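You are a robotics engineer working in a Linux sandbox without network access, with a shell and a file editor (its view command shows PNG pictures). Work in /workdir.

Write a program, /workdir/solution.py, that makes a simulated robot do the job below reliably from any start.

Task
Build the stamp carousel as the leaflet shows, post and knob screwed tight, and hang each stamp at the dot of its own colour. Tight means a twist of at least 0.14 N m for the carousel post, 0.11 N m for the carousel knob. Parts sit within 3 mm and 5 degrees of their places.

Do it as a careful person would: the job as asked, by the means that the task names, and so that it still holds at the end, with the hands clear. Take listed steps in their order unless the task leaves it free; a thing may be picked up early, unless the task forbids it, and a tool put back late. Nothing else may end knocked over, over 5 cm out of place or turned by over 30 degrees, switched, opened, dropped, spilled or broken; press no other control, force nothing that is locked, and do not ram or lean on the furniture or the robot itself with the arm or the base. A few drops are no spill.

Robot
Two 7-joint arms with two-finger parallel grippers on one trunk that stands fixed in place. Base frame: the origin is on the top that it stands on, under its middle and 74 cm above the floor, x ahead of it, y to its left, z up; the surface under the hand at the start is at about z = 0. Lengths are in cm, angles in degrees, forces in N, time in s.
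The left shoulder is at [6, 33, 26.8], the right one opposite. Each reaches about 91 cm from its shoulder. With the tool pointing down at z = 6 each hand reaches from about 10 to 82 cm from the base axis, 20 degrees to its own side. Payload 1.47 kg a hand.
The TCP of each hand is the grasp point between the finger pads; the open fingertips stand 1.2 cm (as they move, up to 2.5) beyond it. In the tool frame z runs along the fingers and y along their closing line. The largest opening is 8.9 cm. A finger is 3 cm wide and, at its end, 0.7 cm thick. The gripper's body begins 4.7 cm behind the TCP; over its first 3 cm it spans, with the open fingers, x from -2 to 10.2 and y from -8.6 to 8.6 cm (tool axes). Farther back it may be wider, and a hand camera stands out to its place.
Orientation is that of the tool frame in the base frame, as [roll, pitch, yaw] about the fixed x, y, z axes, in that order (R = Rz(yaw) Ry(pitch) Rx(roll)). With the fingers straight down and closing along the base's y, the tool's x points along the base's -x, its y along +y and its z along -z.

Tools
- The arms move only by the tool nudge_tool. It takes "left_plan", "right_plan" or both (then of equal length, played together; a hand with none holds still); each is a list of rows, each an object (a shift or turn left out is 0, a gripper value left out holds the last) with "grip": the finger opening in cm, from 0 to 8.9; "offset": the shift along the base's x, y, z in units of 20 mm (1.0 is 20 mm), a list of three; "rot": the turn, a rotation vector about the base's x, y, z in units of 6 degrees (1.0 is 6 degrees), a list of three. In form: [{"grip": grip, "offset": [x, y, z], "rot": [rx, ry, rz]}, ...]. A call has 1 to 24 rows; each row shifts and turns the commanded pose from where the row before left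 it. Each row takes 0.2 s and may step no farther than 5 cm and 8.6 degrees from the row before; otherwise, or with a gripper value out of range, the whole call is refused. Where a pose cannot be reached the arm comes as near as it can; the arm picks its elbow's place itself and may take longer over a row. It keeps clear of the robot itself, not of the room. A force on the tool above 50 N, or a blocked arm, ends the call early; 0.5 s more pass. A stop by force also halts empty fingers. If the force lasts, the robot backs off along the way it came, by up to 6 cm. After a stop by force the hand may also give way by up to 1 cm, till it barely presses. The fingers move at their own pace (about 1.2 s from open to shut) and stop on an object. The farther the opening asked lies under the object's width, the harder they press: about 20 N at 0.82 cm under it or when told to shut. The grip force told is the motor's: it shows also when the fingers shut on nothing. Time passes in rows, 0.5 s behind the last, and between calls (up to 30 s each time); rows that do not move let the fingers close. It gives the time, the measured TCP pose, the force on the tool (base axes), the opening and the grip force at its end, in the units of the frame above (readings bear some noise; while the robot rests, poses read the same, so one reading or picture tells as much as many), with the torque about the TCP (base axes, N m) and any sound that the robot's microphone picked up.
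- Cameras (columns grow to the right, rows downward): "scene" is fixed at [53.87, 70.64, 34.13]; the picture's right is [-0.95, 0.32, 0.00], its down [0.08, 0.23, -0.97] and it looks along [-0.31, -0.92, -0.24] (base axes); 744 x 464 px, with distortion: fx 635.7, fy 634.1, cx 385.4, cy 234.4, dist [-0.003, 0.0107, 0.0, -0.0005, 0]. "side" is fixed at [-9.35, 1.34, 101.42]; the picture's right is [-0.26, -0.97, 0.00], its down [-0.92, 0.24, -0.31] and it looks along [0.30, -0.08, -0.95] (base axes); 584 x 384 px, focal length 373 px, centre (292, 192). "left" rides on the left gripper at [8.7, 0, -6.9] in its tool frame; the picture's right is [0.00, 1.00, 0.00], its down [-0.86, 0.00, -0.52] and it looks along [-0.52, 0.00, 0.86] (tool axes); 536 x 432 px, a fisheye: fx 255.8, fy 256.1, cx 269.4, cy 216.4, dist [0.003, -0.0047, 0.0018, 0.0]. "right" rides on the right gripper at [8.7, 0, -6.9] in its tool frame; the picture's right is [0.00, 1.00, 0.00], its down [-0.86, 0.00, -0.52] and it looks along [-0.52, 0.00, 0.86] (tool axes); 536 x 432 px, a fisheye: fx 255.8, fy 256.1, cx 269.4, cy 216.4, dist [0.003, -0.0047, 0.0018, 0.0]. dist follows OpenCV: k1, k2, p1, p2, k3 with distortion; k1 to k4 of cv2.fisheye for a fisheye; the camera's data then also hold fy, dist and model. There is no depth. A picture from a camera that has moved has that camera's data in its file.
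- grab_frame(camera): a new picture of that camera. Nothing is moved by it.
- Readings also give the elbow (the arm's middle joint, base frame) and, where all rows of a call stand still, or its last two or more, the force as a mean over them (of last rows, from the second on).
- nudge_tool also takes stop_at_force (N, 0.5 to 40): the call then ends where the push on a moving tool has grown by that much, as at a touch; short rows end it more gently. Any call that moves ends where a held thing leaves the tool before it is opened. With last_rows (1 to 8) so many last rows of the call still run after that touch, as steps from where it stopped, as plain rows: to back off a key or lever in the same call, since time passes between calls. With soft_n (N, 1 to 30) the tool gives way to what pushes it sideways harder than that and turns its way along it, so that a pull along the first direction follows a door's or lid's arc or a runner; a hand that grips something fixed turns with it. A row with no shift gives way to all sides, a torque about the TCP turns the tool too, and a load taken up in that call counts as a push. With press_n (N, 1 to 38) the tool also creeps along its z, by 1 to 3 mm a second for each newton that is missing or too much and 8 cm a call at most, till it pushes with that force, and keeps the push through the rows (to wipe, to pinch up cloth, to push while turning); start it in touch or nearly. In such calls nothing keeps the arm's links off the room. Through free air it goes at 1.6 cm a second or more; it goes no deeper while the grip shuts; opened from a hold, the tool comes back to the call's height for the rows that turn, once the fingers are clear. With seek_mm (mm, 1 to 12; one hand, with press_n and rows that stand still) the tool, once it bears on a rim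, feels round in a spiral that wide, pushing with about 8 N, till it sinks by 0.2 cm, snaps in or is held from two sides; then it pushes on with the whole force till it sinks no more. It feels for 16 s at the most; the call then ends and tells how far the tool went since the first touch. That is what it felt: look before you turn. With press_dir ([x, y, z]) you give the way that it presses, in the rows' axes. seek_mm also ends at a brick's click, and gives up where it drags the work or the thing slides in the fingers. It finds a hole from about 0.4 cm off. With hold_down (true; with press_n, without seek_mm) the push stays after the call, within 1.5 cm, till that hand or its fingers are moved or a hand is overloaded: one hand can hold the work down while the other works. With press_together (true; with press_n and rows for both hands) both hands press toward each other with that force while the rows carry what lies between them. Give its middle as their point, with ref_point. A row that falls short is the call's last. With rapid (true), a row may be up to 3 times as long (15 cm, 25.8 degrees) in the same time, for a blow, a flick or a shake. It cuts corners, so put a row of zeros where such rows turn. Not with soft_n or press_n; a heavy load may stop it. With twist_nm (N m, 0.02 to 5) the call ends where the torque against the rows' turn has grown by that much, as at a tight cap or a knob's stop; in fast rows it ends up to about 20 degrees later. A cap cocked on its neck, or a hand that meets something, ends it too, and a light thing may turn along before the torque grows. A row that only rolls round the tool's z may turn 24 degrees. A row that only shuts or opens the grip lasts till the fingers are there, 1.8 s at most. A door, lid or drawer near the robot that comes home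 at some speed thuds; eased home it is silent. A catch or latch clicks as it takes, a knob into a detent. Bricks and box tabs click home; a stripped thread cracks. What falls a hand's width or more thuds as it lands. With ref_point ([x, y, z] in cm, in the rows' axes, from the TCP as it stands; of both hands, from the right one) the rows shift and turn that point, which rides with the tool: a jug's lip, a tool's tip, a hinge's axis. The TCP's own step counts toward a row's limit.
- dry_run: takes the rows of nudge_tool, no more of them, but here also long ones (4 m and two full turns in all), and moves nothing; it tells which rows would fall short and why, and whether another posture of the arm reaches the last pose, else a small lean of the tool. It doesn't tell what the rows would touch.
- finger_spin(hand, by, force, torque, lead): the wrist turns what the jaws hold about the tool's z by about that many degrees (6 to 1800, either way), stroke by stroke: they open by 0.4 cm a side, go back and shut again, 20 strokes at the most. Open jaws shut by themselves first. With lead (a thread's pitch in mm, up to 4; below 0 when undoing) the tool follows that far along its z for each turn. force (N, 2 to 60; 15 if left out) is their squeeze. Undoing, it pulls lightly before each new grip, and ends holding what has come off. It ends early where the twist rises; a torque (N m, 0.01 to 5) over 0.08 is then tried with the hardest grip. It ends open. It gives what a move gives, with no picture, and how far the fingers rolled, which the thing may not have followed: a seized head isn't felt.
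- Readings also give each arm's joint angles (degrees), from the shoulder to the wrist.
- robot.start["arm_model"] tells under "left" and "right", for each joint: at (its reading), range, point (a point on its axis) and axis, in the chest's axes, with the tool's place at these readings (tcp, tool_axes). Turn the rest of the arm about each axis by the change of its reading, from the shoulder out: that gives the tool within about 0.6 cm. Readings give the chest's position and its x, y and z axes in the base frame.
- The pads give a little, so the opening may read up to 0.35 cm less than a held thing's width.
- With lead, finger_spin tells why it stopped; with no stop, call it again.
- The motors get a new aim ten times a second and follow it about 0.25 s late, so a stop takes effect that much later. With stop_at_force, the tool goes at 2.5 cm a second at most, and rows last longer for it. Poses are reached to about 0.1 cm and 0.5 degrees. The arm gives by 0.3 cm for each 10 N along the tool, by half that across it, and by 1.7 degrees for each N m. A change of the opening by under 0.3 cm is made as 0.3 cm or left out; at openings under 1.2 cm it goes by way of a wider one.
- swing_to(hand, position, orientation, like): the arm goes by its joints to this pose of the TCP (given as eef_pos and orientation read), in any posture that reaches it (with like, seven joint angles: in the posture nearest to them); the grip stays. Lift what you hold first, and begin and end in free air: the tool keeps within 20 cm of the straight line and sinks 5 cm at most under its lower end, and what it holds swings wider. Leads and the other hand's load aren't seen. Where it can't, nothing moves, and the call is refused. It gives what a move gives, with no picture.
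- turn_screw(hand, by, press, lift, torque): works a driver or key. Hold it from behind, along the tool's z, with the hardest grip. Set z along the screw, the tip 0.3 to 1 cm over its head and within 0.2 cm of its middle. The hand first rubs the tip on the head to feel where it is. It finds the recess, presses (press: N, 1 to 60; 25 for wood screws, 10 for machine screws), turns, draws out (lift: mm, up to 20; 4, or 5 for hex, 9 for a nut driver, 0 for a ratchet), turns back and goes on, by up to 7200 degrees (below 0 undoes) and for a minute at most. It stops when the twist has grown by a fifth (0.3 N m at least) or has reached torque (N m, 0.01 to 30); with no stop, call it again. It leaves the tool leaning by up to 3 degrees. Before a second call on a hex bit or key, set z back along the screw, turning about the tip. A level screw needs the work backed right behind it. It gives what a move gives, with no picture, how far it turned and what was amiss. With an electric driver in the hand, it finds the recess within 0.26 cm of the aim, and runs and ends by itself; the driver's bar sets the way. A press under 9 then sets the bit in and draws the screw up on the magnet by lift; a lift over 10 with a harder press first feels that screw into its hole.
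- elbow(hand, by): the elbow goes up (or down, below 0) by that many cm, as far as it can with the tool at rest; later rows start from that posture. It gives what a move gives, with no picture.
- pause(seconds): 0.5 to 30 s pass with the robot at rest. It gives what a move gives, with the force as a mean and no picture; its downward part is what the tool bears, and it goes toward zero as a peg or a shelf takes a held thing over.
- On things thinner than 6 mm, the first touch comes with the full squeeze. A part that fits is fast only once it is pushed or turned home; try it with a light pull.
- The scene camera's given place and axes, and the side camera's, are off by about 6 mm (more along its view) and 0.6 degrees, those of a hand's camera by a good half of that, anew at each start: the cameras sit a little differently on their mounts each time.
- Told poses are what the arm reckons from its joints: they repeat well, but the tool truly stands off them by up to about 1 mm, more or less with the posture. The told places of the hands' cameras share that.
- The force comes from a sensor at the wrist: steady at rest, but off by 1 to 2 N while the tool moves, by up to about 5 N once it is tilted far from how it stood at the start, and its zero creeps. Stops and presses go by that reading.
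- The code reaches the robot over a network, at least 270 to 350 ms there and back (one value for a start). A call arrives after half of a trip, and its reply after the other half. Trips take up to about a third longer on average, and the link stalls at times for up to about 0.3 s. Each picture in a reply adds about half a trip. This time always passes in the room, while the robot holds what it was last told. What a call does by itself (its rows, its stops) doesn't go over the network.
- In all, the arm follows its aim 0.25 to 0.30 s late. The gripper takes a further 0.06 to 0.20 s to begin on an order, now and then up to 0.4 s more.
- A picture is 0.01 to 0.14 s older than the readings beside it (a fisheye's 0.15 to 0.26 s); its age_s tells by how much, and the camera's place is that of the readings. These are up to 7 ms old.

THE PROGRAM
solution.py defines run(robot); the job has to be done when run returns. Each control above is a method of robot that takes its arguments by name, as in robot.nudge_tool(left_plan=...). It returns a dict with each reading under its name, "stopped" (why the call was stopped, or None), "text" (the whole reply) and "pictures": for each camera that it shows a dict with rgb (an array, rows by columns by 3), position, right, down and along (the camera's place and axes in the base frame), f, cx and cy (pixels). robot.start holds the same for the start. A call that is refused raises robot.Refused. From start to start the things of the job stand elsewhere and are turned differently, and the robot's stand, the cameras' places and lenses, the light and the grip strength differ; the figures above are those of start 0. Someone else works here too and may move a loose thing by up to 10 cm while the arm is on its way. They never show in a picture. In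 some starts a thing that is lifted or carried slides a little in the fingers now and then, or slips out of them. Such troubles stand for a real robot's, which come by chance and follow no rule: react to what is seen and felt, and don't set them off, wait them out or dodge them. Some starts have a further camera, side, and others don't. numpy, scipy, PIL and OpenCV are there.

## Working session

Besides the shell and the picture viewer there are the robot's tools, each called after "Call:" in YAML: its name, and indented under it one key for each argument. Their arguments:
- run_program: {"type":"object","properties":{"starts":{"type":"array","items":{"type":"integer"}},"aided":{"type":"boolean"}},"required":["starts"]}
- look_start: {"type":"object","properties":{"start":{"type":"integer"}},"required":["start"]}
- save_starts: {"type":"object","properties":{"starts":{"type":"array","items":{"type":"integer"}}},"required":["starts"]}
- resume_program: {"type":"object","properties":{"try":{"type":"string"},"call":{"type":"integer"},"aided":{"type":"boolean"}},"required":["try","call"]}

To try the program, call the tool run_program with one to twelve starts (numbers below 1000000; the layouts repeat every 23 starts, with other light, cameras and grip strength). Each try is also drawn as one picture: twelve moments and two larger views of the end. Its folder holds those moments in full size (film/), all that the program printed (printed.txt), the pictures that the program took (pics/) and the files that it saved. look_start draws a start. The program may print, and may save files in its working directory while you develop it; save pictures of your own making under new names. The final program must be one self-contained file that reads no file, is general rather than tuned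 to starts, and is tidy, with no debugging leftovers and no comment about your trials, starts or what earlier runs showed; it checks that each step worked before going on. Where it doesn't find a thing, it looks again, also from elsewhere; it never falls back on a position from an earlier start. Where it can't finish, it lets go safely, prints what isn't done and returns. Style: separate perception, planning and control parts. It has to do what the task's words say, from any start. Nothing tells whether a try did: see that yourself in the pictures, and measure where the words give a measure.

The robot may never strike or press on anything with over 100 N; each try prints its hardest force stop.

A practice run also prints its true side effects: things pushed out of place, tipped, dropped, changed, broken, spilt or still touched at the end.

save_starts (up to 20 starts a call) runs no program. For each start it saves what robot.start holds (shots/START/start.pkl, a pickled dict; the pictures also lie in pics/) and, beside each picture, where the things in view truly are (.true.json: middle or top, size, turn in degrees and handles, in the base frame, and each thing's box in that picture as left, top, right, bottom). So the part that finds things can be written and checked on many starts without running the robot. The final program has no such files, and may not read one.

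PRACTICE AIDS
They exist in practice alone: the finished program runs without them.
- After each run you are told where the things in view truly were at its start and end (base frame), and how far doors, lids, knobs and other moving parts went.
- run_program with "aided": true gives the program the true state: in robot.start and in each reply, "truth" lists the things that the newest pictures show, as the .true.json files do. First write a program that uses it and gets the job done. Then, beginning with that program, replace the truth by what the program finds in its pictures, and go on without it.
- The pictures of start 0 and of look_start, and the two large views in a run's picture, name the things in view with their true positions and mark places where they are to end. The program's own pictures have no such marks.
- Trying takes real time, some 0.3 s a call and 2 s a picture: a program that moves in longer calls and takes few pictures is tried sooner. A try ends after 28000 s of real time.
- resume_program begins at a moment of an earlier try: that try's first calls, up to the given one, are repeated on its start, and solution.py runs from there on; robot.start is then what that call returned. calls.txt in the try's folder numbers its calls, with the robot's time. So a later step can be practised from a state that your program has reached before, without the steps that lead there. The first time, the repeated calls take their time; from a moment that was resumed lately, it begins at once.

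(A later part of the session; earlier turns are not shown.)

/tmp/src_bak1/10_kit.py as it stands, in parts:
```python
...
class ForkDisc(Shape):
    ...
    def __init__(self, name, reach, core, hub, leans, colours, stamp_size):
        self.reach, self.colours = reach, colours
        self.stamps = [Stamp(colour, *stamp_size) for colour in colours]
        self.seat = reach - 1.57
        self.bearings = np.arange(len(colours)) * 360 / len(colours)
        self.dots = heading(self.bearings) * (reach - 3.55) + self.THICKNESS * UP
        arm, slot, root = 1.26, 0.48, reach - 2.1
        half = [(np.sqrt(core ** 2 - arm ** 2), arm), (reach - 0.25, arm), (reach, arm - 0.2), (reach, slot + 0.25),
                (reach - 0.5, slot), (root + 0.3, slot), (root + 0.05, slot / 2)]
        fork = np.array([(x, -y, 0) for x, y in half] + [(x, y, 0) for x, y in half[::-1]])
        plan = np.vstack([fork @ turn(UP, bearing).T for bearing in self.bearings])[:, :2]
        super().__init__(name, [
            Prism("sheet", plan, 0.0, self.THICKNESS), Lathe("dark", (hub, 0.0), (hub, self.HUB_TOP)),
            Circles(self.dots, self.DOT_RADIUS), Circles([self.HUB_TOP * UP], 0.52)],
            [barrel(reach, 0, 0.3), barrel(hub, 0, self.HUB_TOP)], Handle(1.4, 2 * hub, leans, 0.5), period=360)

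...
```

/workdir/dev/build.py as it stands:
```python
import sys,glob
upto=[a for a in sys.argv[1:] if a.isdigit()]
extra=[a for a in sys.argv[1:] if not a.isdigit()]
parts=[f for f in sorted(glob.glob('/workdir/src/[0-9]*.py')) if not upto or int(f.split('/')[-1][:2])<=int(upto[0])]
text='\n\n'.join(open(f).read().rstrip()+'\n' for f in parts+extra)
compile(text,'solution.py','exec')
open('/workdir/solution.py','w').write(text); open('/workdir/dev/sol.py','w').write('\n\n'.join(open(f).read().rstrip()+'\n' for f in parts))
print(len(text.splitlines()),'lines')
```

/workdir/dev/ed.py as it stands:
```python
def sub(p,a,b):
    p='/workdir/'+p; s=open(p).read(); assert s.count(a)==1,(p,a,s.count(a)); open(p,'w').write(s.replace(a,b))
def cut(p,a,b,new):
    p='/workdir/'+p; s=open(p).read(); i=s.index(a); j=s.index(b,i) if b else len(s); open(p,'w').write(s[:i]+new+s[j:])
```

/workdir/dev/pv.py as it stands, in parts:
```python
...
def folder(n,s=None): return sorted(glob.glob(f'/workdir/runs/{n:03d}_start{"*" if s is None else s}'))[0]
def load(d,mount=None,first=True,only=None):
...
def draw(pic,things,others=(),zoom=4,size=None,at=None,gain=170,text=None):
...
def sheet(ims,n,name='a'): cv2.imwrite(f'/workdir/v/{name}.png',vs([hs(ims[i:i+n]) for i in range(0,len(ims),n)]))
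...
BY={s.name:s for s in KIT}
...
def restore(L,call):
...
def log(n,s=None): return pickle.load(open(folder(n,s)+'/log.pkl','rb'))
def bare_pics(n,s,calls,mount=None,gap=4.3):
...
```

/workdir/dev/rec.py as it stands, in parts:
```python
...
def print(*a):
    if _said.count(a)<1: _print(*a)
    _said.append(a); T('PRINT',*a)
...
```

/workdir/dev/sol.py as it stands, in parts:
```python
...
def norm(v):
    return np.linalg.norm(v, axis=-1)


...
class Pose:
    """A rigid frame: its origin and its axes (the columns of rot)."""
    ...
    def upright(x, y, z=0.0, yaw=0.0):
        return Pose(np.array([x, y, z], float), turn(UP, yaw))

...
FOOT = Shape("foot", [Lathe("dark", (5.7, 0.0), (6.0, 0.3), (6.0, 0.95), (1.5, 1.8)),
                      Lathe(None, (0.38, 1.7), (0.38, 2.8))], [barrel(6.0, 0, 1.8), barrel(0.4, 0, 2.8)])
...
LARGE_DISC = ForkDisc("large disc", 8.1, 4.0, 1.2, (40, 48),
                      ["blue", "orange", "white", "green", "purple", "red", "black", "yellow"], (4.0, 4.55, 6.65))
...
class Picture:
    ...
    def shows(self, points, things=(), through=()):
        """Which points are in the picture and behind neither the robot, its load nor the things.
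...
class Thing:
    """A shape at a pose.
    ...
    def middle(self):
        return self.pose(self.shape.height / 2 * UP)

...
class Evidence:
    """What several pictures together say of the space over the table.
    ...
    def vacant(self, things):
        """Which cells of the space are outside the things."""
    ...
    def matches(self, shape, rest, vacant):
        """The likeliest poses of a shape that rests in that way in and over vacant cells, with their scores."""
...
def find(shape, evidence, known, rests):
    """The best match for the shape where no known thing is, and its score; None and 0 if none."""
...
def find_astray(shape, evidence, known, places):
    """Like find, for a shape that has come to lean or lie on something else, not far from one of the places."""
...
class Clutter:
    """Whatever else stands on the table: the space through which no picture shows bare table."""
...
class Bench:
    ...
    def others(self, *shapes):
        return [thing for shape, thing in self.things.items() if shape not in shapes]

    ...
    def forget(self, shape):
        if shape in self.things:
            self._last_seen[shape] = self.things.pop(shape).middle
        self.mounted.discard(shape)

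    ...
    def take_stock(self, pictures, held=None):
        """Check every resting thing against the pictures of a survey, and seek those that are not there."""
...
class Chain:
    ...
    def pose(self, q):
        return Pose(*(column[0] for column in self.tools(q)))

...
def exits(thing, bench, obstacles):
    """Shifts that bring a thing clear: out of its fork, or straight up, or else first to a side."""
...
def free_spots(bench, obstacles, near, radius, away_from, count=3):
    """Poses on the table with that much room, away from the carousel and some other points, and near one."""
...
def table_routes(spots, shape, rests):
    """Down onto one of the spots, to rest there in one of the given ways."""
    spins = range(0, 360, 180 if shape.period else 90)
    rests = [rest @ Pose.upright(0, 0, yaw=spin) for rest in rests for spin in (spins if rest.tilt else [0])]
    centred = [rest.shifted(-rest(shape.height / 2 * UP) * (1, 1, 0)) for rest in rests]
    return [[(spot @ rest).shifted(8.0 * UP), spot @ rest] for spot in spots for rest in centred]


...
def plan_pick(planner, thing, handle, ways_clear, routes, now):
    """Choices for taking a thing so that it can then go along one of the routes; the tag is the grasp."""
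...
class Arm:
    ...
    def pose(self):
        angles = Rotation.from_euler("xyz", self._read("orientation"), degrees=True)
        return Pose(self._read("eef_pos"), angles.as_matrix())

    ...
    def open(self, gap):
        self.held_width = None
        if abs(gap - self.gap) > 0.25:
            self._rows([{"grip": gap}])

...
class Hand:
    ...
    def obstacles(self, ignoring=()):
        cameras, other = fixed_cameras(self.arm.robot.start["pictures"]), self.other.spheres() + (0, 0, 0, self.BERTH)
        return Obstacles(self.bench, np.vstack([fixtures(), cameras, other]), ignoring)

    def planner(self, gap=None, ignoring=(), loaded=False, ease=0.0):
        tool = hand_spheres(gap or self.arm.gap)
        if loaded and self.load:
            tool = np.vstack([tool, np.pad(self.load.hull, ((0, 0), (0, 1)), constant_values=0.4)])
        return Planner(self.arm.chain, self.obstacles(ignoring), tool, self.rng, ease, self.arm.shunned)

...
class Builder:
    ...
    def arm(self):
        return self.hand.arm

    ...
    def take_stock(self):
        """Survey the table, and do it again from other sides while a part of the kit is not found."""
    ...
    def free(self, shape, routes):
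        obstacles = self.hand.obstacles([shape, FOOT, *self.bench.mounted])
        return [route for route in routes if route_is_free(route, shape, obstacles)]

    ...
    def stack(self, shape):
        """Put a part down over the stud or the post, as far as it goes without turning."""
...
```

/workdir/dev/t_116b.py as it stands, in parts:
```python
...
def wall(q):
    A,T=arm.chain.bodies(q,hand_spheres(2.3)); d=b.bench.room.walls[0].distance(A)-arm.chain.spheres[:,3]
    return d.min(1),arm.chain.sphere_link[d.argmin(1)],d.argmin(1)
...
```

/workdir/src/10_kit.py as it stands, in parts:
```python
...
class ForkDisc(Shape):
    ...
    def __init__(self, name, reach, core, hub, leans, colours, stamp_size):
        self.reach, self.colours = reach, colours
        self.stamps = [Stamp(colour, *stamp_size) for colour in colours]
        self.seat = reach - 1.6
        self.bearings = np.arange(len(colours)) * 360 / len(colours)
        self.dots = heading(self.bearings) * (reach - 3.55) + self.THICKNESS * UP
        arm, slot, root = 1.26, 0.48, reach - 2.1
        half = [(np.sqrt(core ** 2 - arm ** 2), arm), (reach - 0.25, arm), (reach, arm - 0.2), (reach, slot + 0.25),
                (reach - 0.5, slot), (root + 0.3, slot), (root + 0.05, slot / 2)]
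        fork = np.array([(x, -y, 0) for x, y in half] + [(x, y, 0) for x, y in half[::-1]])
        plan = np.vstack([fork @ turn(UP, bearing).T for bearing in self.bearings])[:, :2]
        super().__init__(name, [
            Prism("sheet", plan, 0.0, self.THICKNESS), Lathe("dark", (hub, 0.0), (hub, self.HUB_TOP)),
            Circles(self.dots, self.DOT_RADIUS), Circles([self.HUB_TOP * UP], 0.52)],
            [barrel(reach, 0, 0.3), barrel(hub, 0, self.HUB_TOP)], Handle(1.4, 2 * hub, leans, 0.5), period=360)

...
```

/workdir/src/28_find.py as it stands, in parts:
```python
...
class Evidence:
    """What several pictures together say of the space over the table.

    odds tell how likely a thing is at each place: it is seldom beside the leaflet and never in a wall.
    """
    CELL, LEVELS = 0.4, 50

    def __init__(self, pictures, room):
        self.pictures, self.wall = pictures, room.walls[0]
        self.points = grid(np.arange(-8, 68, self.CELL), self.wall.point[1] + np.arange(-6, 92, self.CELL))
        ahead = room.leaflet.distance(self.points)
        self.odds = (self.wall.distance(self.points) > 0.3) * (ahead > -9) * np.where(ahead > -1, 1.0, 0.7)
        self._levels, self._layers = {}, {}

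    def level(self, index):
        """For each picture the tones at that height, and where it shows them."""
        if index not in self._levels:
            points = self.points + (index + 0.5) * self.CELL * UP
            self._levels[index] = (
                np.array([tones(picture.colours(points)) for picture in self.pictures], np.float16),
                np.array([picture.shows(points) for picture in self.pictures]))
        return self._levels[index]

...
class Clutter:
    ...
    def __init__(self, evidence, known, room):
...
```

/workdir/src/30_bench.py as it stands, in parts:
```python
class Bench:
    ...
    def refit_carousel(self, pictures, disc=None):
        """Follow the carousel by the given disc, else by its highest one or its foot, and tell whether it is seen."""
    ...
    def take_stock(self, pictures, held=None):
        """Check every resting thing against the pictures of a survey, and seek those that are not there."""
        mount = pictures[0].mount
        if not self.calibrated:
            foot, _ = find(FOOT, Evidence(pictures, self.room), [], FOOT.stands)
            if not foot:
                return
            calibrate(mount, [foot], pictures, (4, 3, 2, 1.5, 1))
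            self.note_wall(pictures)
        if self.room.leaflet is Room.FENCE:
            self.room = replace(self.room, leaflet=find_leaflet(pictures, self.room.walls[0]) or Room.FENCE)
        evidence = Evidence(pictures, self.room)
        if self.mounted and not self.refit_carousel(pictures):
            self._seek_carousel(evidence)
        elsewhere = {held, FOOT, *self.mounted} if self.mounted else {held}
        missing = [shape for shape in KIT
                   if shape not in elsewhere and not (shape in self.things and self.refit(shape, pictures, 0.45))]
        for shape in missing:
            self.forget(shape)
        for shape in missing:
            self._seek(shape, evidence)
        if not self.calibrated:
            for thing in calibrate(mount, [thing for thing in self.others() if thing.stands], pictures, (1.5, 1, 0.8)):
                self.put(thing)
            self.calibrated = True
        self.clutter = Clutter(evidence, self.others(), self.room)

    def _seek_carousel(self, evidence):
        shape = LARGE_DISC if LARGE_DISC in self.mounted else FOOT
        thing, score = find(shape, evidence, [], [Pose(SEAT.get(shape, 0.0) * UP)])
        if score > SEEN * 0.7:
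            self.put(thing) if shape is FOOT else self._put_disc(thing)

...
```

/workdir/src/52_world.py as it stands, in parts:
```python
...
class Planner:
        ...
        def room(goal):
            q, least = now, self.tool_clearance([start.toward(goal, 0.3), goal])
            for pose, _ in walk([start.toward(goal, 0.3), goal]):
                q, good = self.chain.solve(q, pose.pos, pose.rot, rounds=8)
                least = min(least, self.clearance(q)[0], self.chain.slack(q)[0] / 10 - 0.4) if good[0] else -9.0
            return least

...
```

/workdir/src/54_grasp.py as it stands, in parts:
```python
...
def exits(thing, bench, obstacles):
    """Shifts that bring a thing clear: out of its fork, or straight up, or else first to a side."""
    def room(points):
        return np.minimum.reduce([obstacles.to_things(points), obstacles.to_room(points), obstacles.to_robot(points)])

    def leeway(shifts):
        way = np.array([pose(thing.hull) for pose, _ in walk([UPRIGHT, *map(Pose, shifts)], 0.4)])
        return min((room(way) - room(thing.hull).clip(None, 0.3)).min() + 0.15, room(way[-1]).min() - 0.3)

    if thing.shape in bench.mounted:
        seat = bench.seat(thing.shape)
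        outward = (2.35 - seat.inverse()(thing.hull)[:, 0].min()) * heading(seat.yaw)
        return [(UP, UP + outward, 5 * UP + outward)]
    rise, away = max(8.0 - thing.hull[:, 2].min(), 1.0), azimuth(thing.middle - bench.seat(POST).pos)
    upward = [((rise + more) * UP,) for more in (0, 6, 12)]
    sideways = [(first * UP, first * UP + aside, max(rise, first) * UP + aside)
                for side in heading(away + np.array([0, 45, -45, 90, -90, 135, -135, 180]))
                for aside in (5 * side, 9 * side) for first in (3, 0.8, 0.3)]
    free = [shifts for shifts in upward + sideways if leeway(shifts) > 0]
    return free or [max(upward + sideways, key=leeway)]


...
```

View /workdir/v/a.png

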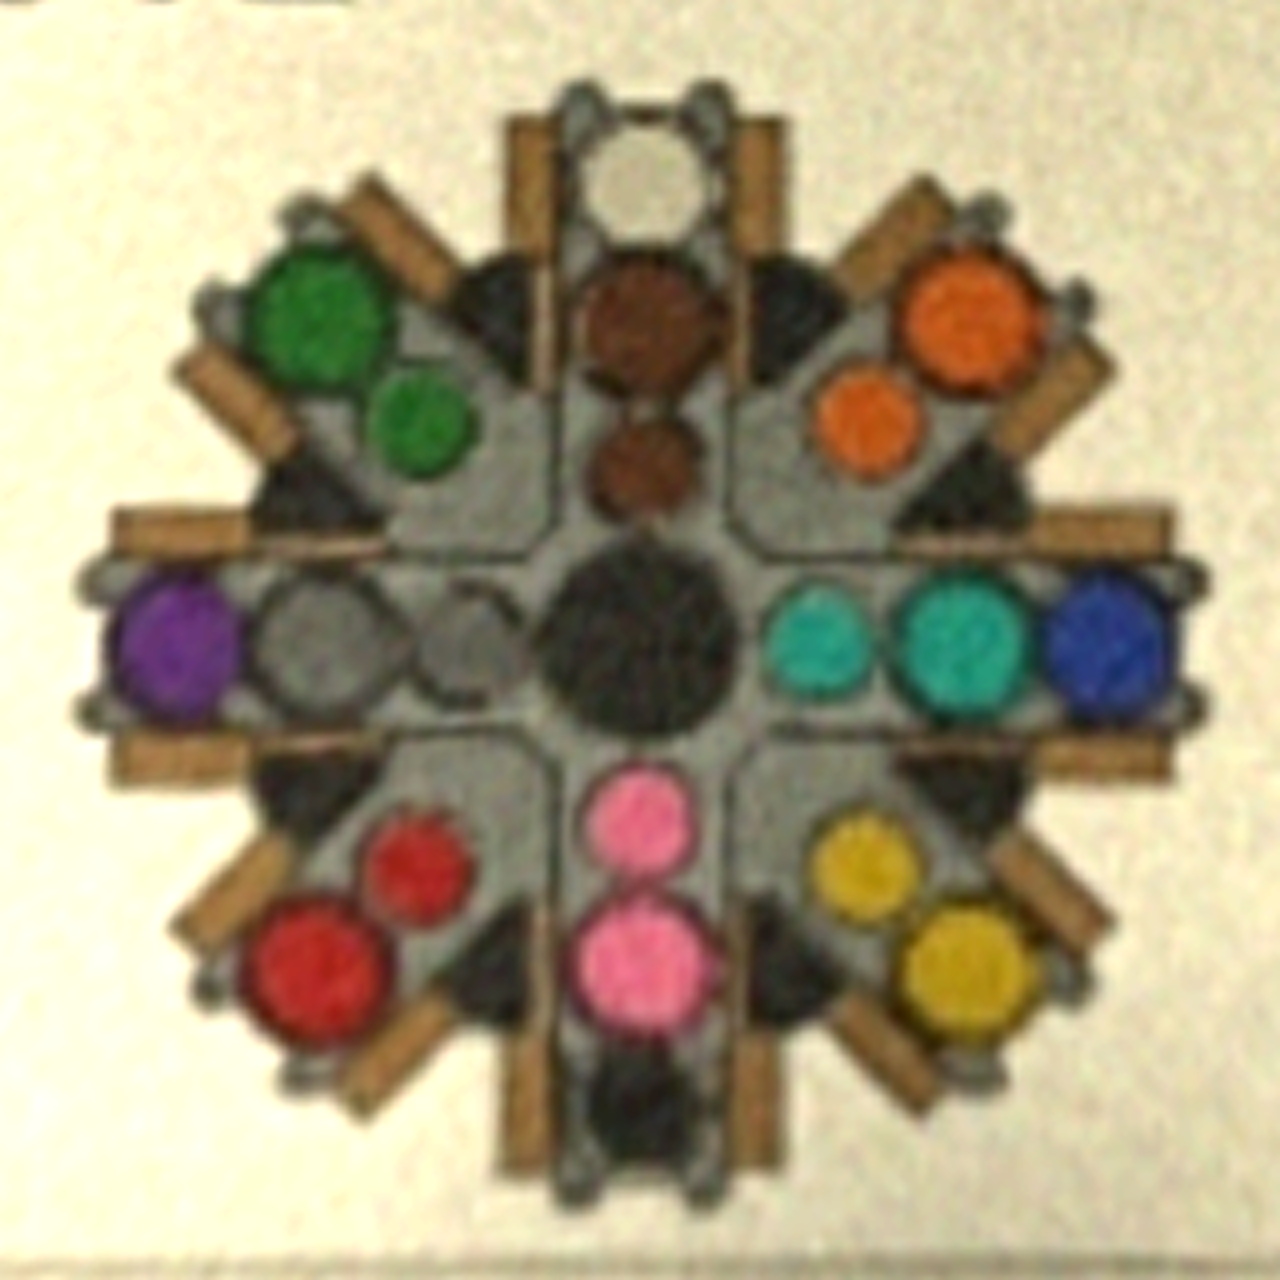

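```bash
cd /workdir && python3 - <<'E'
import cv2,numpy as np
from scipy import ndimage as N
im=cv2.imread('v/a.png').astype(float); sm=cv2.GaussianBlur(im,(0,0),2.5)
def circ(c,r):
    c=np.array(c,float)
    for _ in range(4):
        col=sm[int(c[1])-12:int(c[1])+12,int(c[0])-12:int(c[0])+12].mean((0,1)); pts=[]
        for a in np.radians(np.arange(0,360,5)):
            t=np.arange(r-20,r+20,.5); p=c+t[:,None]*[np.cos(a),np.sin(a)]
            v=np.stack([N.map_coordinates(sm[...,k],p.T[::-1],order=1) for k in range(3)],1); ch=col-col.mean()
            s=(v-v.mean(1,keepdims=True))@ch/(ch@ch); pts.append(p[np.argmax(s<.55)])
        pts=np.array(pts); x=np.linalg.lstsq(np.c_[2*pts,np.ones(len(pts))],(pts**2).sum(1),rcond=None)[0]; c=x[:2]
    return c
for n,r,prs in (('large knob diag',68,[((320,320),(968,968)),((972,320),(316,970))]),('large knob x',66,[((1108,648),(178,646))]),('large dot diag',52,[((420,421),(865,866)),((868,421),(415,866))]),('small knob y',66,[((645,326),(641,965))]),('small dot y',52,[((643,469),(640,820))])):
    print(n,[round(np.linalg.norm(circ(a,r)-circ(b,r))/2,1) for a,b in prs])
g=sm.mean(2); C=np.array([642.5,644.5])
for nm,off,r0 in (('tips',66,565),('block outer',112,530)):
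  for a in (0,45,90,135):
    u=np.array([np.cos(np.radians(a)),np.sin(np.radians(a))]); v=np.array([-u[1],u[0]]); out=[]
    for s in (1,-1):
        for o in (off,-off):
            t=np.arange(r0+30,r0-25,-.25); p=C+s*t[:,None]*u+o*v; y=N.map_coordinates(g,p.T[::-1],order=1); out.append(t[np.argmax(y<(y[:20].mean()+y.min())/2)])
    print(nm,a,np.mean(out))
E
```

```text
large knob diag [np.float64(459.5), np.float64(461.6)]
large knob x [np.float64(462.0)]
large dot diag [np.float64(317.6), np.float64(318.2)]
small knob y [np.float64(318.0)]
small dot y [np.float64(178.3)]
tips 0 566.3125
tips 45 565.3125
tips 90 565.9375
tips 135 568.75
block outer 0 533.125
block outer 45 532.0
block outer 90 531.25
block outer 135 536.5625
```

```bash
cd /workdir/dev && cat > e.py <<'E'
from ed import *
sub('src/10_kit.py','self.seat = reach - 1.6','self.seat = reach - 1.5')
sub('src/54_grasp.py','outward = (2.35 - ','outward = (2.25 - ')
E
python3 e.py; cd ..; for r in 045 046; do cut -c1-330 runs/${r}_start89/printed.txt | head -30; ls runs/${r}_start89/pics | head -8; tail -25 runs/${r}_start89/solution.py | cut -c1-200; head -3 runs/${r}_start89/calls.txt; wc -l runs/${r}_start89/calls.txt; done; grep -n finger_spin runs/044_start89/calls.txt | tail -22 | tr '\n' ';'
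```

```text
{'stopped': None, 'clock': 1186.6, 'right_eef_pos': [33.69, -29.19, 21.8], 'right_orientation': [179.9, 0.0, -55.0], 'right_contact_force': [-0.1, 0.0, 0.3], 'right_mean force': [-0.17, -0.03, 0.14], 'right_moment': [0.03, -0.03, -0.03], 'right_finger_gap': 2.97, 'right_finger_force': 28.3} .03, -0.03, -0.03] / right_finger_gap:
[('carous', [33.7, -29.3, 1.4], -81.0, 0), ('black ', [27.3, -27.9, 6.7], -100.0, 0), ('white ', [40.2, -30.5, 6.7], 80.0, 0), ('small ', [33.7, -29.3, 17.1], -100.0, 0)]
{'stopped': None, 'clock': 1247.0, 'right_eef_pos': [33.67, -29.3, 21.55], 'right_orientation': [180.0, 1.0, 145.2], 'right_contact_force': [-0.1, -0.2, 0.1], 'right_mean force': [-0.28, -0.18, 0.08], 'right_moment': [0.04, -0.03, -0.04], 'right_finger_gap': 4.39, 'right_finger_force': 0.1, 'fingers rolled': 701.0, 'strokes': 5}
[('carous', [33.7, -29.3, 1.4], -82.0, 0), ('black ', [27.3, -27.9, 6.7], -101.0, 0), ('white ', [40.1, -30.6, 6.7], 79.0, 0), ('small ', [33.7, -29.3, 17.1], -101.0, 0)]
{'stopped': None, 'clock': 1331.8, 'right_eef_pos': [33.66, -29.34, 21.35], 'right_orientation': [179.2, 0.7, 64.9], 'right_contact_force': [-0.3, -0.4, -0.1], 'right_mean force': [-0.1, -0.43, -0.03], 'right_moment': [0.08, -0.06, -0.04], 'right_finger_gap': 4.39, 'right_finger_force': 0.1, 'fingers rolled': 621.0, 'strokes': 5
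[('carous', [33.7, -29.3, 1.4], -82.0, 0), ('black ', [27.3, -27.9, 6.7], -101.0, 0), ('white ', [40.1, -30.6, 6.7], 79.0, 0), ('small ', [33.7, -29.3, 17.1], -101.0, 0)]
{'stopped': None, 'clock': 1401.8, 'right_eef_pos': [33.7, -29.3, 20.95], 'right_orientation': [-179.5, 1.0, 145.0], 'right_contact_force': [-0.1, -0.5, 0.0], 'right_mean force': [-0.36, -0.48, 0.05], 'right_moment': [0.09, -0.03, -0.04], 'right_finger_gap': 4.39, 'right_finger_force': 0.0, 'fingers rolled': 820.0, 'strokes': 5}
[('carous', [33.7, -29.3, 1.4], -82.0, 0), ('black ', [27.3, -27.9, 6.7], -101.0, 0), ('white ', [40.1, -30.6, 6.7], 79.0, 0), ('small ', [33.7, -29.3, 17.1], -101.0, 0)]
{'stopped': 'the twist at the wrist rose to the torque asked for', 'clock': 1432.2, 'right_eef_pos': [33.69, -29.32, 20.98], 'right_orientation': [179.5, -1.0, -65.1], 'right_contact_force': [-0.3, -0.2, -0.1], 'right_mean force': [-0.09, -0.3, -0.09], 'right_moment': [0.05, -0.07, -0.03], 'right_finger_gap': 4.39, 'right_finger
[('carous', [33.7, -29.3, 1.4], -82.0, 0), ('black ', [27.3, -27.9, 6.7], -101.0, 0), ('white ', [40.1, -30.6, 6.7], 79.0, 0), ('small ', [33.7, -29.3, 17.1], -101.0, 0)]
579_scene.json
579_scene.png
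581_scene.json
581_scene.png
584_scene.json
584_scene.png
586_scene.json
586_scene.png
def show(r):
    print({k:v for k,v in r.items() if k.startswith('right_') and 'joint' not in k and 'elbow' not in k or k in('stopped','heard','fingers rolled','strokes','clock')}, r['text'][-330:].replace('\n',' 
def tr(robot):
    r=robot.grab_frame(camera='scene'); print([(t['name'][:6],t['centre'],t['yaw'],t['tilt']) for t in r['truth'] if t['name'][:5] in('carou','small','white','black')])
def run(robot):
    show(robot.start); tr(robot)
    for i in range(4):
        show(robot.finger_spin(hand='right',by=900,lead=1.0,torque=0.155)); tr(robot)
1 1.2 s pause
2 1.5 s grab_frame
3 7.5 s swing_to
538 runs/045_start89/calls.txt
start 1190.3 [33.69, -29.18, 21.77] [-179.8, 0.2, 75.2] [ 82 -51 -19] 4.59    
spin 1199.0 [33.75, -29.33, 21.73] [-179.9, 0.2, -65.0] [ 20 -11  79] 4.39 140.0 2  
back 1201.5 [33.71, -29.34, 21.74] [-179.9, -0.2, 75.3] [ 53 -38 -40] 4.39    
spin 1210.3 [33.71, -29.2, 21.68] [-179.8, 0.0, -64.8] [ 4  3 70] 4.39 140.0 2  
back 1212.5 [33.77, -29.23, 21.77] [-179.9, -0.1, 75.5] [ 36 -24 -52] 4.39    
spin 1221.3 [33.71, -29.3, 21.65] [-179.9, 0.0, -64.9] [-4 10 66] 4.39 140.0 2  
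spin 1232.5 [33.72, -29.23, 21.61] [-179.9, -0.1, -64.8] [-8 14 63] 4.39 140.0 2  
spin 1243.6 [33.72, -29.27, 21.6] [179.9, 0.1, -64.8] [-10  16  62] 4.39 140.0 2  
spin 1254.6 [33.7, -29.25, 21.56] [-180.0, 0.0, -64.7] [-11  16  62] 4.39 140.0 2  
spin 1265.6 [33.71, -29.27, 21.51] [-179.9, -0.1, -64.9] [-11  16  62] 4.39 140.0 2  
spin 1276.9 [33.69, -29.23, 21.43] [-179.9, 0.0, -64.8] [-11  16  62] 4.39 140.0 2  
spin 1287.9 [33.7, -29.24, 21.4] [-179.8, 0.1, -64.5] [-11  16  62] 4.39 140.0 2  
spin 1299.0 [33.7, -29.25, 21.46] [-179.8, 0.0, -65.1] [-11  16  62] 4.39 140.0 2  
spin 1310.5 [33.7, -29.27, 21.39] [180.0, -0.1, -64.8] [-11  16  62] 4.39 140.0 2  
spin 1321.3 [33.7, -29.27, 21.35] [-179.9, 0.0, -64.8] [-11  16  62] 4.39 140.0 2  
spin 1332.3 [33.71, -29.25, 21.29] [-179.9, -0.1, -64.7] [-11  16  62] 4.39 140.0 2  
spin 1343.3 [33.71, -29.26, 21.26] [-179.9, 0.0, -64.9] [-11  16  62] 4.39 140.0 2  
spin 1354.6 [33.71, -29.2, 21.28] [180.0, 0.1, -64.8] [-11  16  62] 4.39 140.0 2  
spin 1372.0 [33.65, -29.22, 21.25] [-180.0, 0.0, -7.0] [ 2  5 12] 4.39 63.0 3 t rose to the torque asked for 
import numpy as np
def show(tag,r):
    print(tag,r['clock'],r['right_eef_pos'],r['right_orientation'],np.round(r['right_joint angles']).astype(int)[[0,2,6]],r['right_finger_gap'],r.get('fingers rolled',''),r.get('strokes',''),(r.get('s
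def roll(robot,deg):
    n=max(1,int(np.ceil(abs(deg)/20)))
    return robot.nudge_tool(right_plan=[{'rot':[0,0,deg/n/6]}]*n)
def run(robot):
    r=robot.nudge_tool(right_plan=[{'grip':4.6}])
    r=roll(robot,130); show('start',r); y0=r['right_orientation'][2]
    for i in range(20):
        r=robot.finger_spin(hand='right',by=140,lead=1.0,torque=0.155); show('spin',r)
        if r['stopped']: break
        r=roll(robot,(y0-r['right_orientation'][2]+90)%360-90)
        if i<2: show('back',r)
1 1.2 s pause
2 1.5 s grab_frame
3 7.5 s swing_to
562 runs/046_start89/calls.txt
89:89 264.4 s finger_spin;90:90 313.2 s finger_spin;530:530 1246.2 s finger_spin;531:531 1323.3 s finger_spin;532:532 1383.9 s finger_spin;533:533 1386.8 s finger_spin;544:544 1411.3 s finger_spin;628:628 1572.6 s finger_spin;ls: cannot access 'runs/046_start89/pics': No such file or directory
```

```bash
cd /workdir && python3 dev/build.py && cd dev && cat > t_w.py <<'E'
from pv import *
L=log(52,118); b=restore(L,200); B=b.bench; m=b.hand.mount
C=[int(l.split()[0]) for l in open(folder(48,118)+'/calls.txt') if 'grab_frame' in l]; print([c for c in C if 280<c<420])
P=bare_pics(48,118,set(range(290,350)),m)
print(len(P),[s.name for s in B.mounted])
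for n in ('blue stamp','white stamp','black stamp','purple stamp'): B.forget(BY[n])
B._last_seen[BY['white stamp']]=np.array([40.2,-26.1,6.8])
B.things[LARGE_DISC]=Thing(LARGE_DISC,Pose.upright(33.9,-25,7.6,-101))
B.take_stock(P)
for s,t in B.things.items(): print(s.name,t.middle,round(t.pose.tilt),round(t.support,2),end='; ')
W=BY['white stamp']; E=Evidence(P,B.room); known=B.others(W); print()
vac=E.vacant(known)
for rest in W.falls:
    M=E.matches(W,rest,vac); print([(round(float(s),2),np.round(Thing(W,p).middle[:2])) for s,p in M[:6]])
t,s=find(W,E,known,W.falls); print('fall',s,t and t.middle)
t,s=find_astray(W,E,known,[np.array([40.2,-26.1,6.8]),B.things[FOOT].middle]); print('astray',s,t and (t.middle,t.pose.tilt,t.support))
ims=[draw(p,[t] if t else [],known,zoom=3,size=(130,110),at=(40,-32.5,1),text=p.call) for p in P[:12]]
sheet(ims,4)
pickle.dump({s.name:(t.pose.pos,t.pose.rot) for s,t in B.things.items()},open('/tmp/w.pkl','wb'))
E
python3 t_w.py
```

```text
2582 lines
[283, 287, 290, 293, 296, 299, 302, 305, 308, 311, 314, 317, 321, 331, 335, 343, 350, 354, 357, 364, 371, 375, 383, 390, 393, 401, 408, 412, 415, 418]
14 ['large disc', 'post']
foot [ 34.11 -25.27   1.4 ] 0 0; peg plate [ 47.57 -26.43   0.6 ] 0 0.76; small disc [ 44.41 -42.23   1.1 ] 0 0.63; orange stamp [ 17.33 -18.76   3.33] 0 0.62; green stamp [ 21.27 -42.93   3.33] 0 0.75; red stamp [23.77  5.44  3.33] 0 0.72; yellow stamp [14.4   4.    3.33] 0 0.65; teal stamp [ 26.86 -13.98   3.05] 0 0.61; grey stamp [  8.56 -20.7    3.05] 0 0.69; knob [ 21.22 -28.5    1.29] 0 0.89; spacer [34.17  5.82  3.1 ] 0 0.79; post [ 34.11 -25.27  10.45] 0 0; large disc [ 34.11 -25.27   8.81] 0 0.54; blue stamp [ 15.47 -43.87   1.07] 88 0.59; purple stamp [ 35.91 -18.7    6.72] 0 0.73; black stamp [ 27.53 -23.42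   6.71] 1 0.47; brown stamp [ 29.51 -50.52   1.06] 88 0.74; pink stamp [ 23.83 -55.79   3.05] 0 0.69; 
[(0.7, array([ 32., -50.])), (0.68, array([ 32., -50.])), (0.68, array([24.,  3.])), (0.66, array([25.,  3.])), (0.64, array([ 43., -33.])), (0.62, array([ 57., -13.]))]
[(0.74, array([25.,  4.])), (0.72, array([ 56., -13.])), (0.71, array([ 56., -11.])), (0.71, array([ 29., -47.])), (0.7, array([24.,  3.])), (0.69, array([ 25., -55.]))]
fall 0.272265076863288 [22.1  17.39  1.57]
astray 0.29668480065563074 (array([ 41.64, -30.29,   1.06]), 117.11453175248242, 0.32791243071754794)
```

View /workdir/v/a.png

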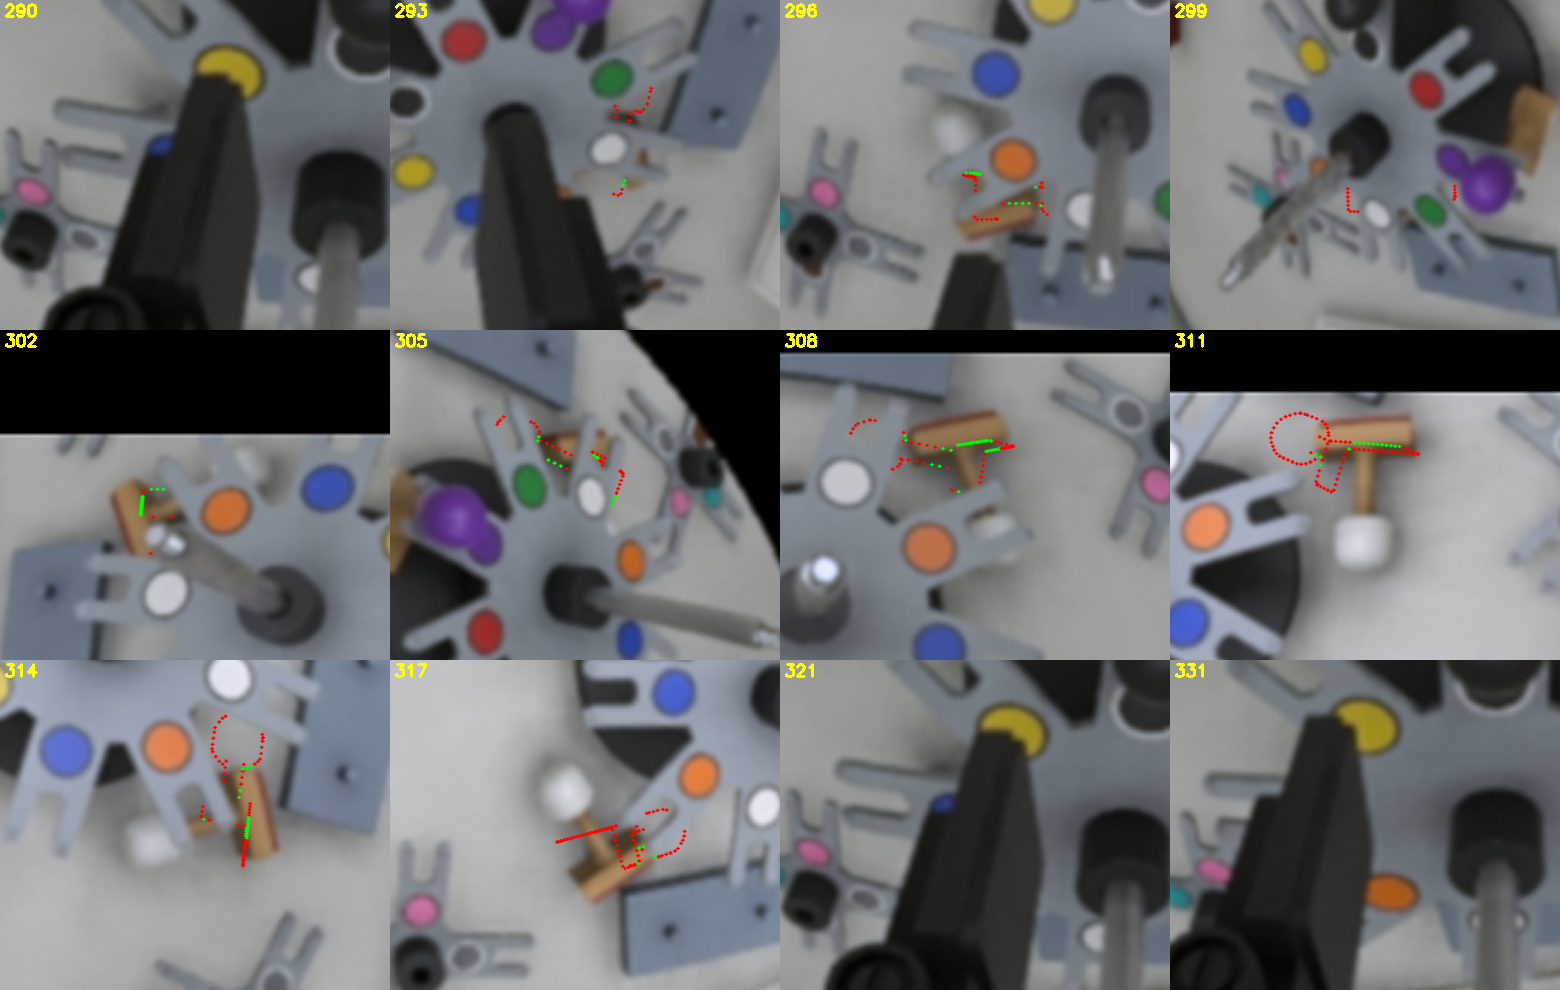

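```bash
cd /workdir && cat src/20_camera.py && sed -n 1,124p src/08_solids.py | grep -n "def \|class " && grep -n "Evidence(" src/*.py
```

```text
# =============================================================================
# Perception
# =============================================================================

class Mount:
    """How a hand camera truly sits, counted from the place that the robot tells for it."""

    def __init__(self):
        self.error = Pose(np.zeros(3))


class Picture:
    """One picture of a hand camera, with colours scaled so that the bare table reads one."""
    FIELD = 61.0

    def __init__(self, data, tool, gap, mount, body):
        axes = np.column_stack([data["right"], data["down"], data["along"]])
        self.told = Pose(np.array(data["position"], float), Rotation.from_matrix(axes).as_matrix())
        self.tool, self.gap, self.mount, self.load = tool, gap, mount, []
        self.focal = np.array([data["f"], data.get("fy", data["f"])], float)
        self.centre = np.array([data["cx"], data["cy"]], float)
        self.distortion = np.r_[np.array(data.get("dist", np.zeros(4)), float)[::-1], 1.0]
        self.rgb = cv2.GaussianBlur(np.asarray(data["rgb"], np.float32), (0, 0), 0.7)
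        self.size = np.array(self.rgb.shape[1::-1])
        self.depth = self._robot_depth(body)
        self.rgb /= self._table_colour()

    @property
    def camera(self):
        return self.told @ self.mount.error

    def _robot_depth(self, body):
        """For each pixel, how far one sees before the robot's body is in the way."""
        depth = np.full(self.size[::-1], 1e3, np.float32)
        eye, ring = self.camera.pos, heading(np.arange(0, 360, 30))
        for *centre, radius in body[np.argsort(-norm(body[:, :3] - eye))]:
            ray = centre - eye
            if norm(ray) > radius + 1 and angle_between(ray, self.camera.axis) < 100:
                facing = Rotation.align_vectors([ray], [UP])[0].as_matrix()
                rim = centre + ring @ facing.T * radius / np.sqrt(1 - (radius / norm(ray)) ** 2)
                cv2.fillPoly(depth, [np.round(self.project(rim)).astype(np.int32)], float(norm(ray) - radius / 2))
        return depth

    def _table_colour(self):
        """The commonest light colour where the picture may show the table."""
        spots = grid(np.arange(0, 52, 1.0), np.arange(-90, 40, 1.0)).reshape(-1, 3)
        spots = spots[np.argsort(norm(spots - self.camera.pos))]
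        colours = self.colours(spots[self.shows(spots)][:2500])
        if len(colours) < 50:
            colours = self.rgb[::8, ::8].reshape(-1, 3)
        light = colours.sum(1)
        return np.median(colours[light >= np.percentile(light, 40)], 0).clip(8)

    def project(self, points, camera=None):
        local = (camera or self.camera).inverse()(points)
        aside = norm(local[..., :2]) + 1e-9
        angle = np.arctan2(aside, local[..., 2])
        stretch = angle * np.polyval(self.distortion, angle ** 2) / aside
        return local[..., :2] * stretch[..., None] * self.focal + self.centre

    def covers(self, pixels, border=3):
        inside = ((pixels > border) & (pixels < self.size - 1 - border)).all(-1)
        return inside & (norm((pixels - self.centre) / self.focal) < np.radians(self.FIELD))

    def sample(self, pixels, layer=None):
        layer = self.rgb if layer is None else layer
        flat = pixels.reshape(-1, 2).astype(np.float32)
        rows = np.resize(flat, (len(flat) // 1024 + 1, 1024, 2))
        values = cv2.remap(layer, rows, None, cv2.INTER_LINEAR, borderMode=cv2.BORDER_REPLICATE)
        return values.reshape(-1, *layer.shape[2:])[:len(flat)].reshape(*pixels.shape[:-1], *layer.shape[2:])

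    def colours(self, points):
        return self.sample(self.project(points))

    def shows(self, points, things=(), through=()):
        """Which points are in the picture and behind neither the robot, its load nor the things.

        The solids named in through hide nothing.
        """
        eye, pixels = self.camera.pos, self.project(points)
        seen = self.covers(pixels)
        column, row = pixels[seen].astype(int).T
        seen[seen] = norm(points[seen] - eye) < self.depth[row, column]
        for solids, pose in [(hand_solids(self.gap), self.tool @ HAND_PLAN)] + [
                (thing.shape.solids, thing.pose) for thing in [*self.load, *things]]:
            local = pose.inverse()
            for solid in solids:
                if solid not in through:
                    seen[seen] = ~solid.hides(local(points[seen]), local(eye))
        return seen
8:class Solid:
13:    def contains(self, points):
16:    def hides(self, points, eye):
27:def spaced(a, b, spacing=EDGE_SPACING):
32:def across(points, tangents, outward, eye):
38:class Lathe(Solid):
41:    def __init__(self, paint, *corners):
50:    def contains(self, points):
54:    def outline(self, eye):
75:class Prism(Solid):
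79:    def __init__(self, paint, corners, bottom, top):
91:    def contains(self, points):
95:    def outline(self, eye):
111:class Circles(Solid):
114:    def __init__(self, centres, radius):
119:    def outline(self, eye):
123:def rectangle(length, width):
src/30_bench.py:118:            foot, _ = find(FOOT, Evidence(pictures, self.room), [], FOOT.stands)
src/30_bench.py:125:        evidence = Evidence(pictures, self.room)
```

```bash
cd /workdir && sed -n 8,26p src/08_solids.py && cd dev && cat > e.py <<'E'
from ed import *
sub('src/28_find.py','''    odds tell how likely a thing is at each place: it is seldom beside the leaflet and never in a wall.
    """''','''    odds tell how likely a thing is at each place: it is seldom beside the leaflet and never in a wall.
    A picture has no say about what one of the roofs hides from it.
    """''')
sub('src/28_find.py','''    def __init__(self, pictures, room):
        self.pictures, self.wall = pictures, room.walls[0]
''','''    def __init__(self, pictures, room, roofs=()):
        self.pictures, self.wall, self.roofs = pictures, room.walls[0], roofs
''')
sub('src/28_find.py','np.array([picture.shows(points) for picture in self.pictures]))','np.array([picture.shows(points, self.roofs) for picture in self.pictures]))')
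sub('src/30_bench.py','''        evidence = Evidence(pictures, self.room)
        if self.mounted and not self.refit_carousel(pictures):
            self._seek_carousel(evidence)
''','''        if self.mounted and not self.refit_carousel(pictures):
            self._seek_carousel(Evidence(pictures, self.room))
        evidence = Evidence(pictures, self.room, [self.things[disc] for disc in self.mounted & {LARGE_DISC}])
''')
E
python3 e.py; cd ..; python3 dev/build.py; cd dev; sed -i 's/set(range(290,350))/set(range(293,318))/' t_w.py; time python3 t_w.py
```

```text
class Solid:
    """A piece of a part that can be drawn in outline and can hide what lies behind it."""
    low = high = np.zeros(3)
    paint = None

    def contains(self, points):
        return np.zeros(points.shape[:-1], bool)

    def hides(self, points, eye):
        ray = eye - points + 1e-9
        a, b = (self.low - points) / ray, (self.high - points) / ray
        enter, leave = np.minimum(a, b).max(1).clip(0), np.maximum(a, b).min(1).clip(None, 1)
        hit = enter < leave
        if hit.any():
            t = enter[hit, None] + (leave - enter)[hit, None] * np.linspace(0.03, 0.97, 14)
            hit[hit] = self.contains(points[hit, None] + t[..., None] * ray[hit, None]).any(1)
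        return hit


2583 lines
[283, 287, 290, 293, 296, 299, 302, 305, 308, 311, 314, 317, 321, 331, 335, 343, 350, 354, 357, 364, 371, 375, 383, 390, 393, 401, 408, 412, 415, 418]
9 ['large disc', 'post']
foot [ 34.12 -25.25   1.4 ] 0 0; peg plate [ 47.56 -26.42   0.6 ] 0 0.79; small disc [ 44.4  -42.22   1.1 ] 0 0.73; orange stamp [ 17.29 -18.79   3.33] 0 0.66; green stamp [ 21.27 -42.93   3.33] 0 0.69; red stamp [23.77  5.44  3.33] 0 0.72; yellow stamp [14.4   3.99  3.33] 0 0.68; teal stamp [ 26.8  -14.06   3.05] 0 0.67; grey stamp [  8.56 -20.71   3.05] 0 0.71; pink stamp [ 23.84 -55.77   3.05] 0 0.73; knob [ 21.21 -28.49   1.29] 0 0.95; spacer [34.17  5.8   3.1 ] 0 0.81; post [ 34.12 -25.25  10.45] 0 0; large disc [ 34.12 -25.25   8.78] 0 0.57; blue stamp [ 15.47 -43.84   1.07] 88 0.72; white stamp [ 40.08 -32.44   1.07] 88 0.61; purple stamp [ 35.95 -18.69   6.65] 0 0.74; black stamp [ 27.48 -23.42   6.65] 1 0.75; brown stamp [ 29.49 -50.48   1.06] 88 0.74; 
[(0.7, array([ 29., -48.])), (0.69, array([ 43., -33.])), (0.65, array([ 43., -33.])), (0.63, array([ 42., -30.])), (0.63, array([24.,  3.])), (0.61, array([25.,  4.]))]
[(0.72, array([ 43., -33.])), (0.69, array([ 56., -14.])), (0.69, array([ 25., -55.])), (0.68, array([ 29., -47.])), (0.68, array([ 56., -11.])), (0.68, array([25.,  4.]))]
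fall 0.272265076863288 [22.1  17.39  1.57]
astray 0.33496824084107685 (array([ 42.62, -30.12,   0.32]), 102.08450657178643, 0.3477712754952961)
real	1m50.966s
user	2m50.096s
sys	0m0.366s
```

```bash
cd /workdir/dev && cat > t_w2.py <<'E'
from pv import *
L=log(52,118); b=restore(L,200); B=b.bench; m=b.hand.mount
P=bare_pics(48,118,set(range(293,318)),m)
B.things={BY[k]:Thing(BY[k],Pose(*v),.7,1) for k,v in pickle.load(open('/tmp/w.pkl','rb')).items()}; B.mounted|={BY['black stamp'],BY['purple stamp']}
for roofs in ([],[B.things[LARGE_DISC]]):
    t=time.time(); E=Evidence(P,B.room,roofs); B.clutter=Clutter(E,B.others(),B.room); print(time.time()-t,(B.clutter.field<0).sum())
W=BY['white stamp']; thing=B.things[W]; h=b.hand
for ease in (0,.7):
  ways=exits(thing,B,h.obstacles([W]))
  for handle in thing.handles+(W.end_handles if ease else []):
    pl=h.planner(handle.width+handle.spare,[W],ease=ease)
    spots=free_spots(B,h.obstacles([W]),thing.middle*(1,1,0),4.3,())
    t=time.time(); c=next(plan_pick(pl,thing,handle,ways,b.free(W,table_routes(spots,W,W.falls)),b.arm.joints),None); print(ease,handle.width,c and round(c[0],1),round(time.time()-t,1),end=' | ')
E
OMP_NUM_THREADS=1 python3 t_w2.py
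```

```text
5.267859697341919 5235
6.063583612442017 5235
0 2.25 None 0.2 | 0 1.9 None 0.1 | 0 4.0 None 0.2 | 0.7 2.25 None 0.2 | 0.7 1.9 None 0.1 | 0.7 4.0 None 0.2 | 0.7 1.3 10.3 1.5 | 0.7 1.3 12.7 1.2 | 0.7 1.3 10.3 1.5 | 0.7 1.3 16.0 0.4 | 
```

```bash
cd /workdir/dev && cat > e.py <<'E'
from ed import *
sub('src/28_find.py','A picture has no say about what one of the roofs hides from it.','A picture has no say about places that one of the overhanging things hides from it.')
sub('src/28_find.py','room, roofs=()):','room, overhanging=()):')
sub('src/28_find.py','self.wall, self.roofs = pictures, room.walls[0], roofs','self.wall, self.overhanging = pictures, room.walls[0], overhanging')
sub('src/28_find.py','points, self.roofs)','points, self.overhanging)')
E
python3 e.py; cd ..; python3 dev/build.py && python3 dev/lint.py; python3 dev/build.py dev/rec.py
```

```text
2583 lines
UNUSED def run
2667 lines
```

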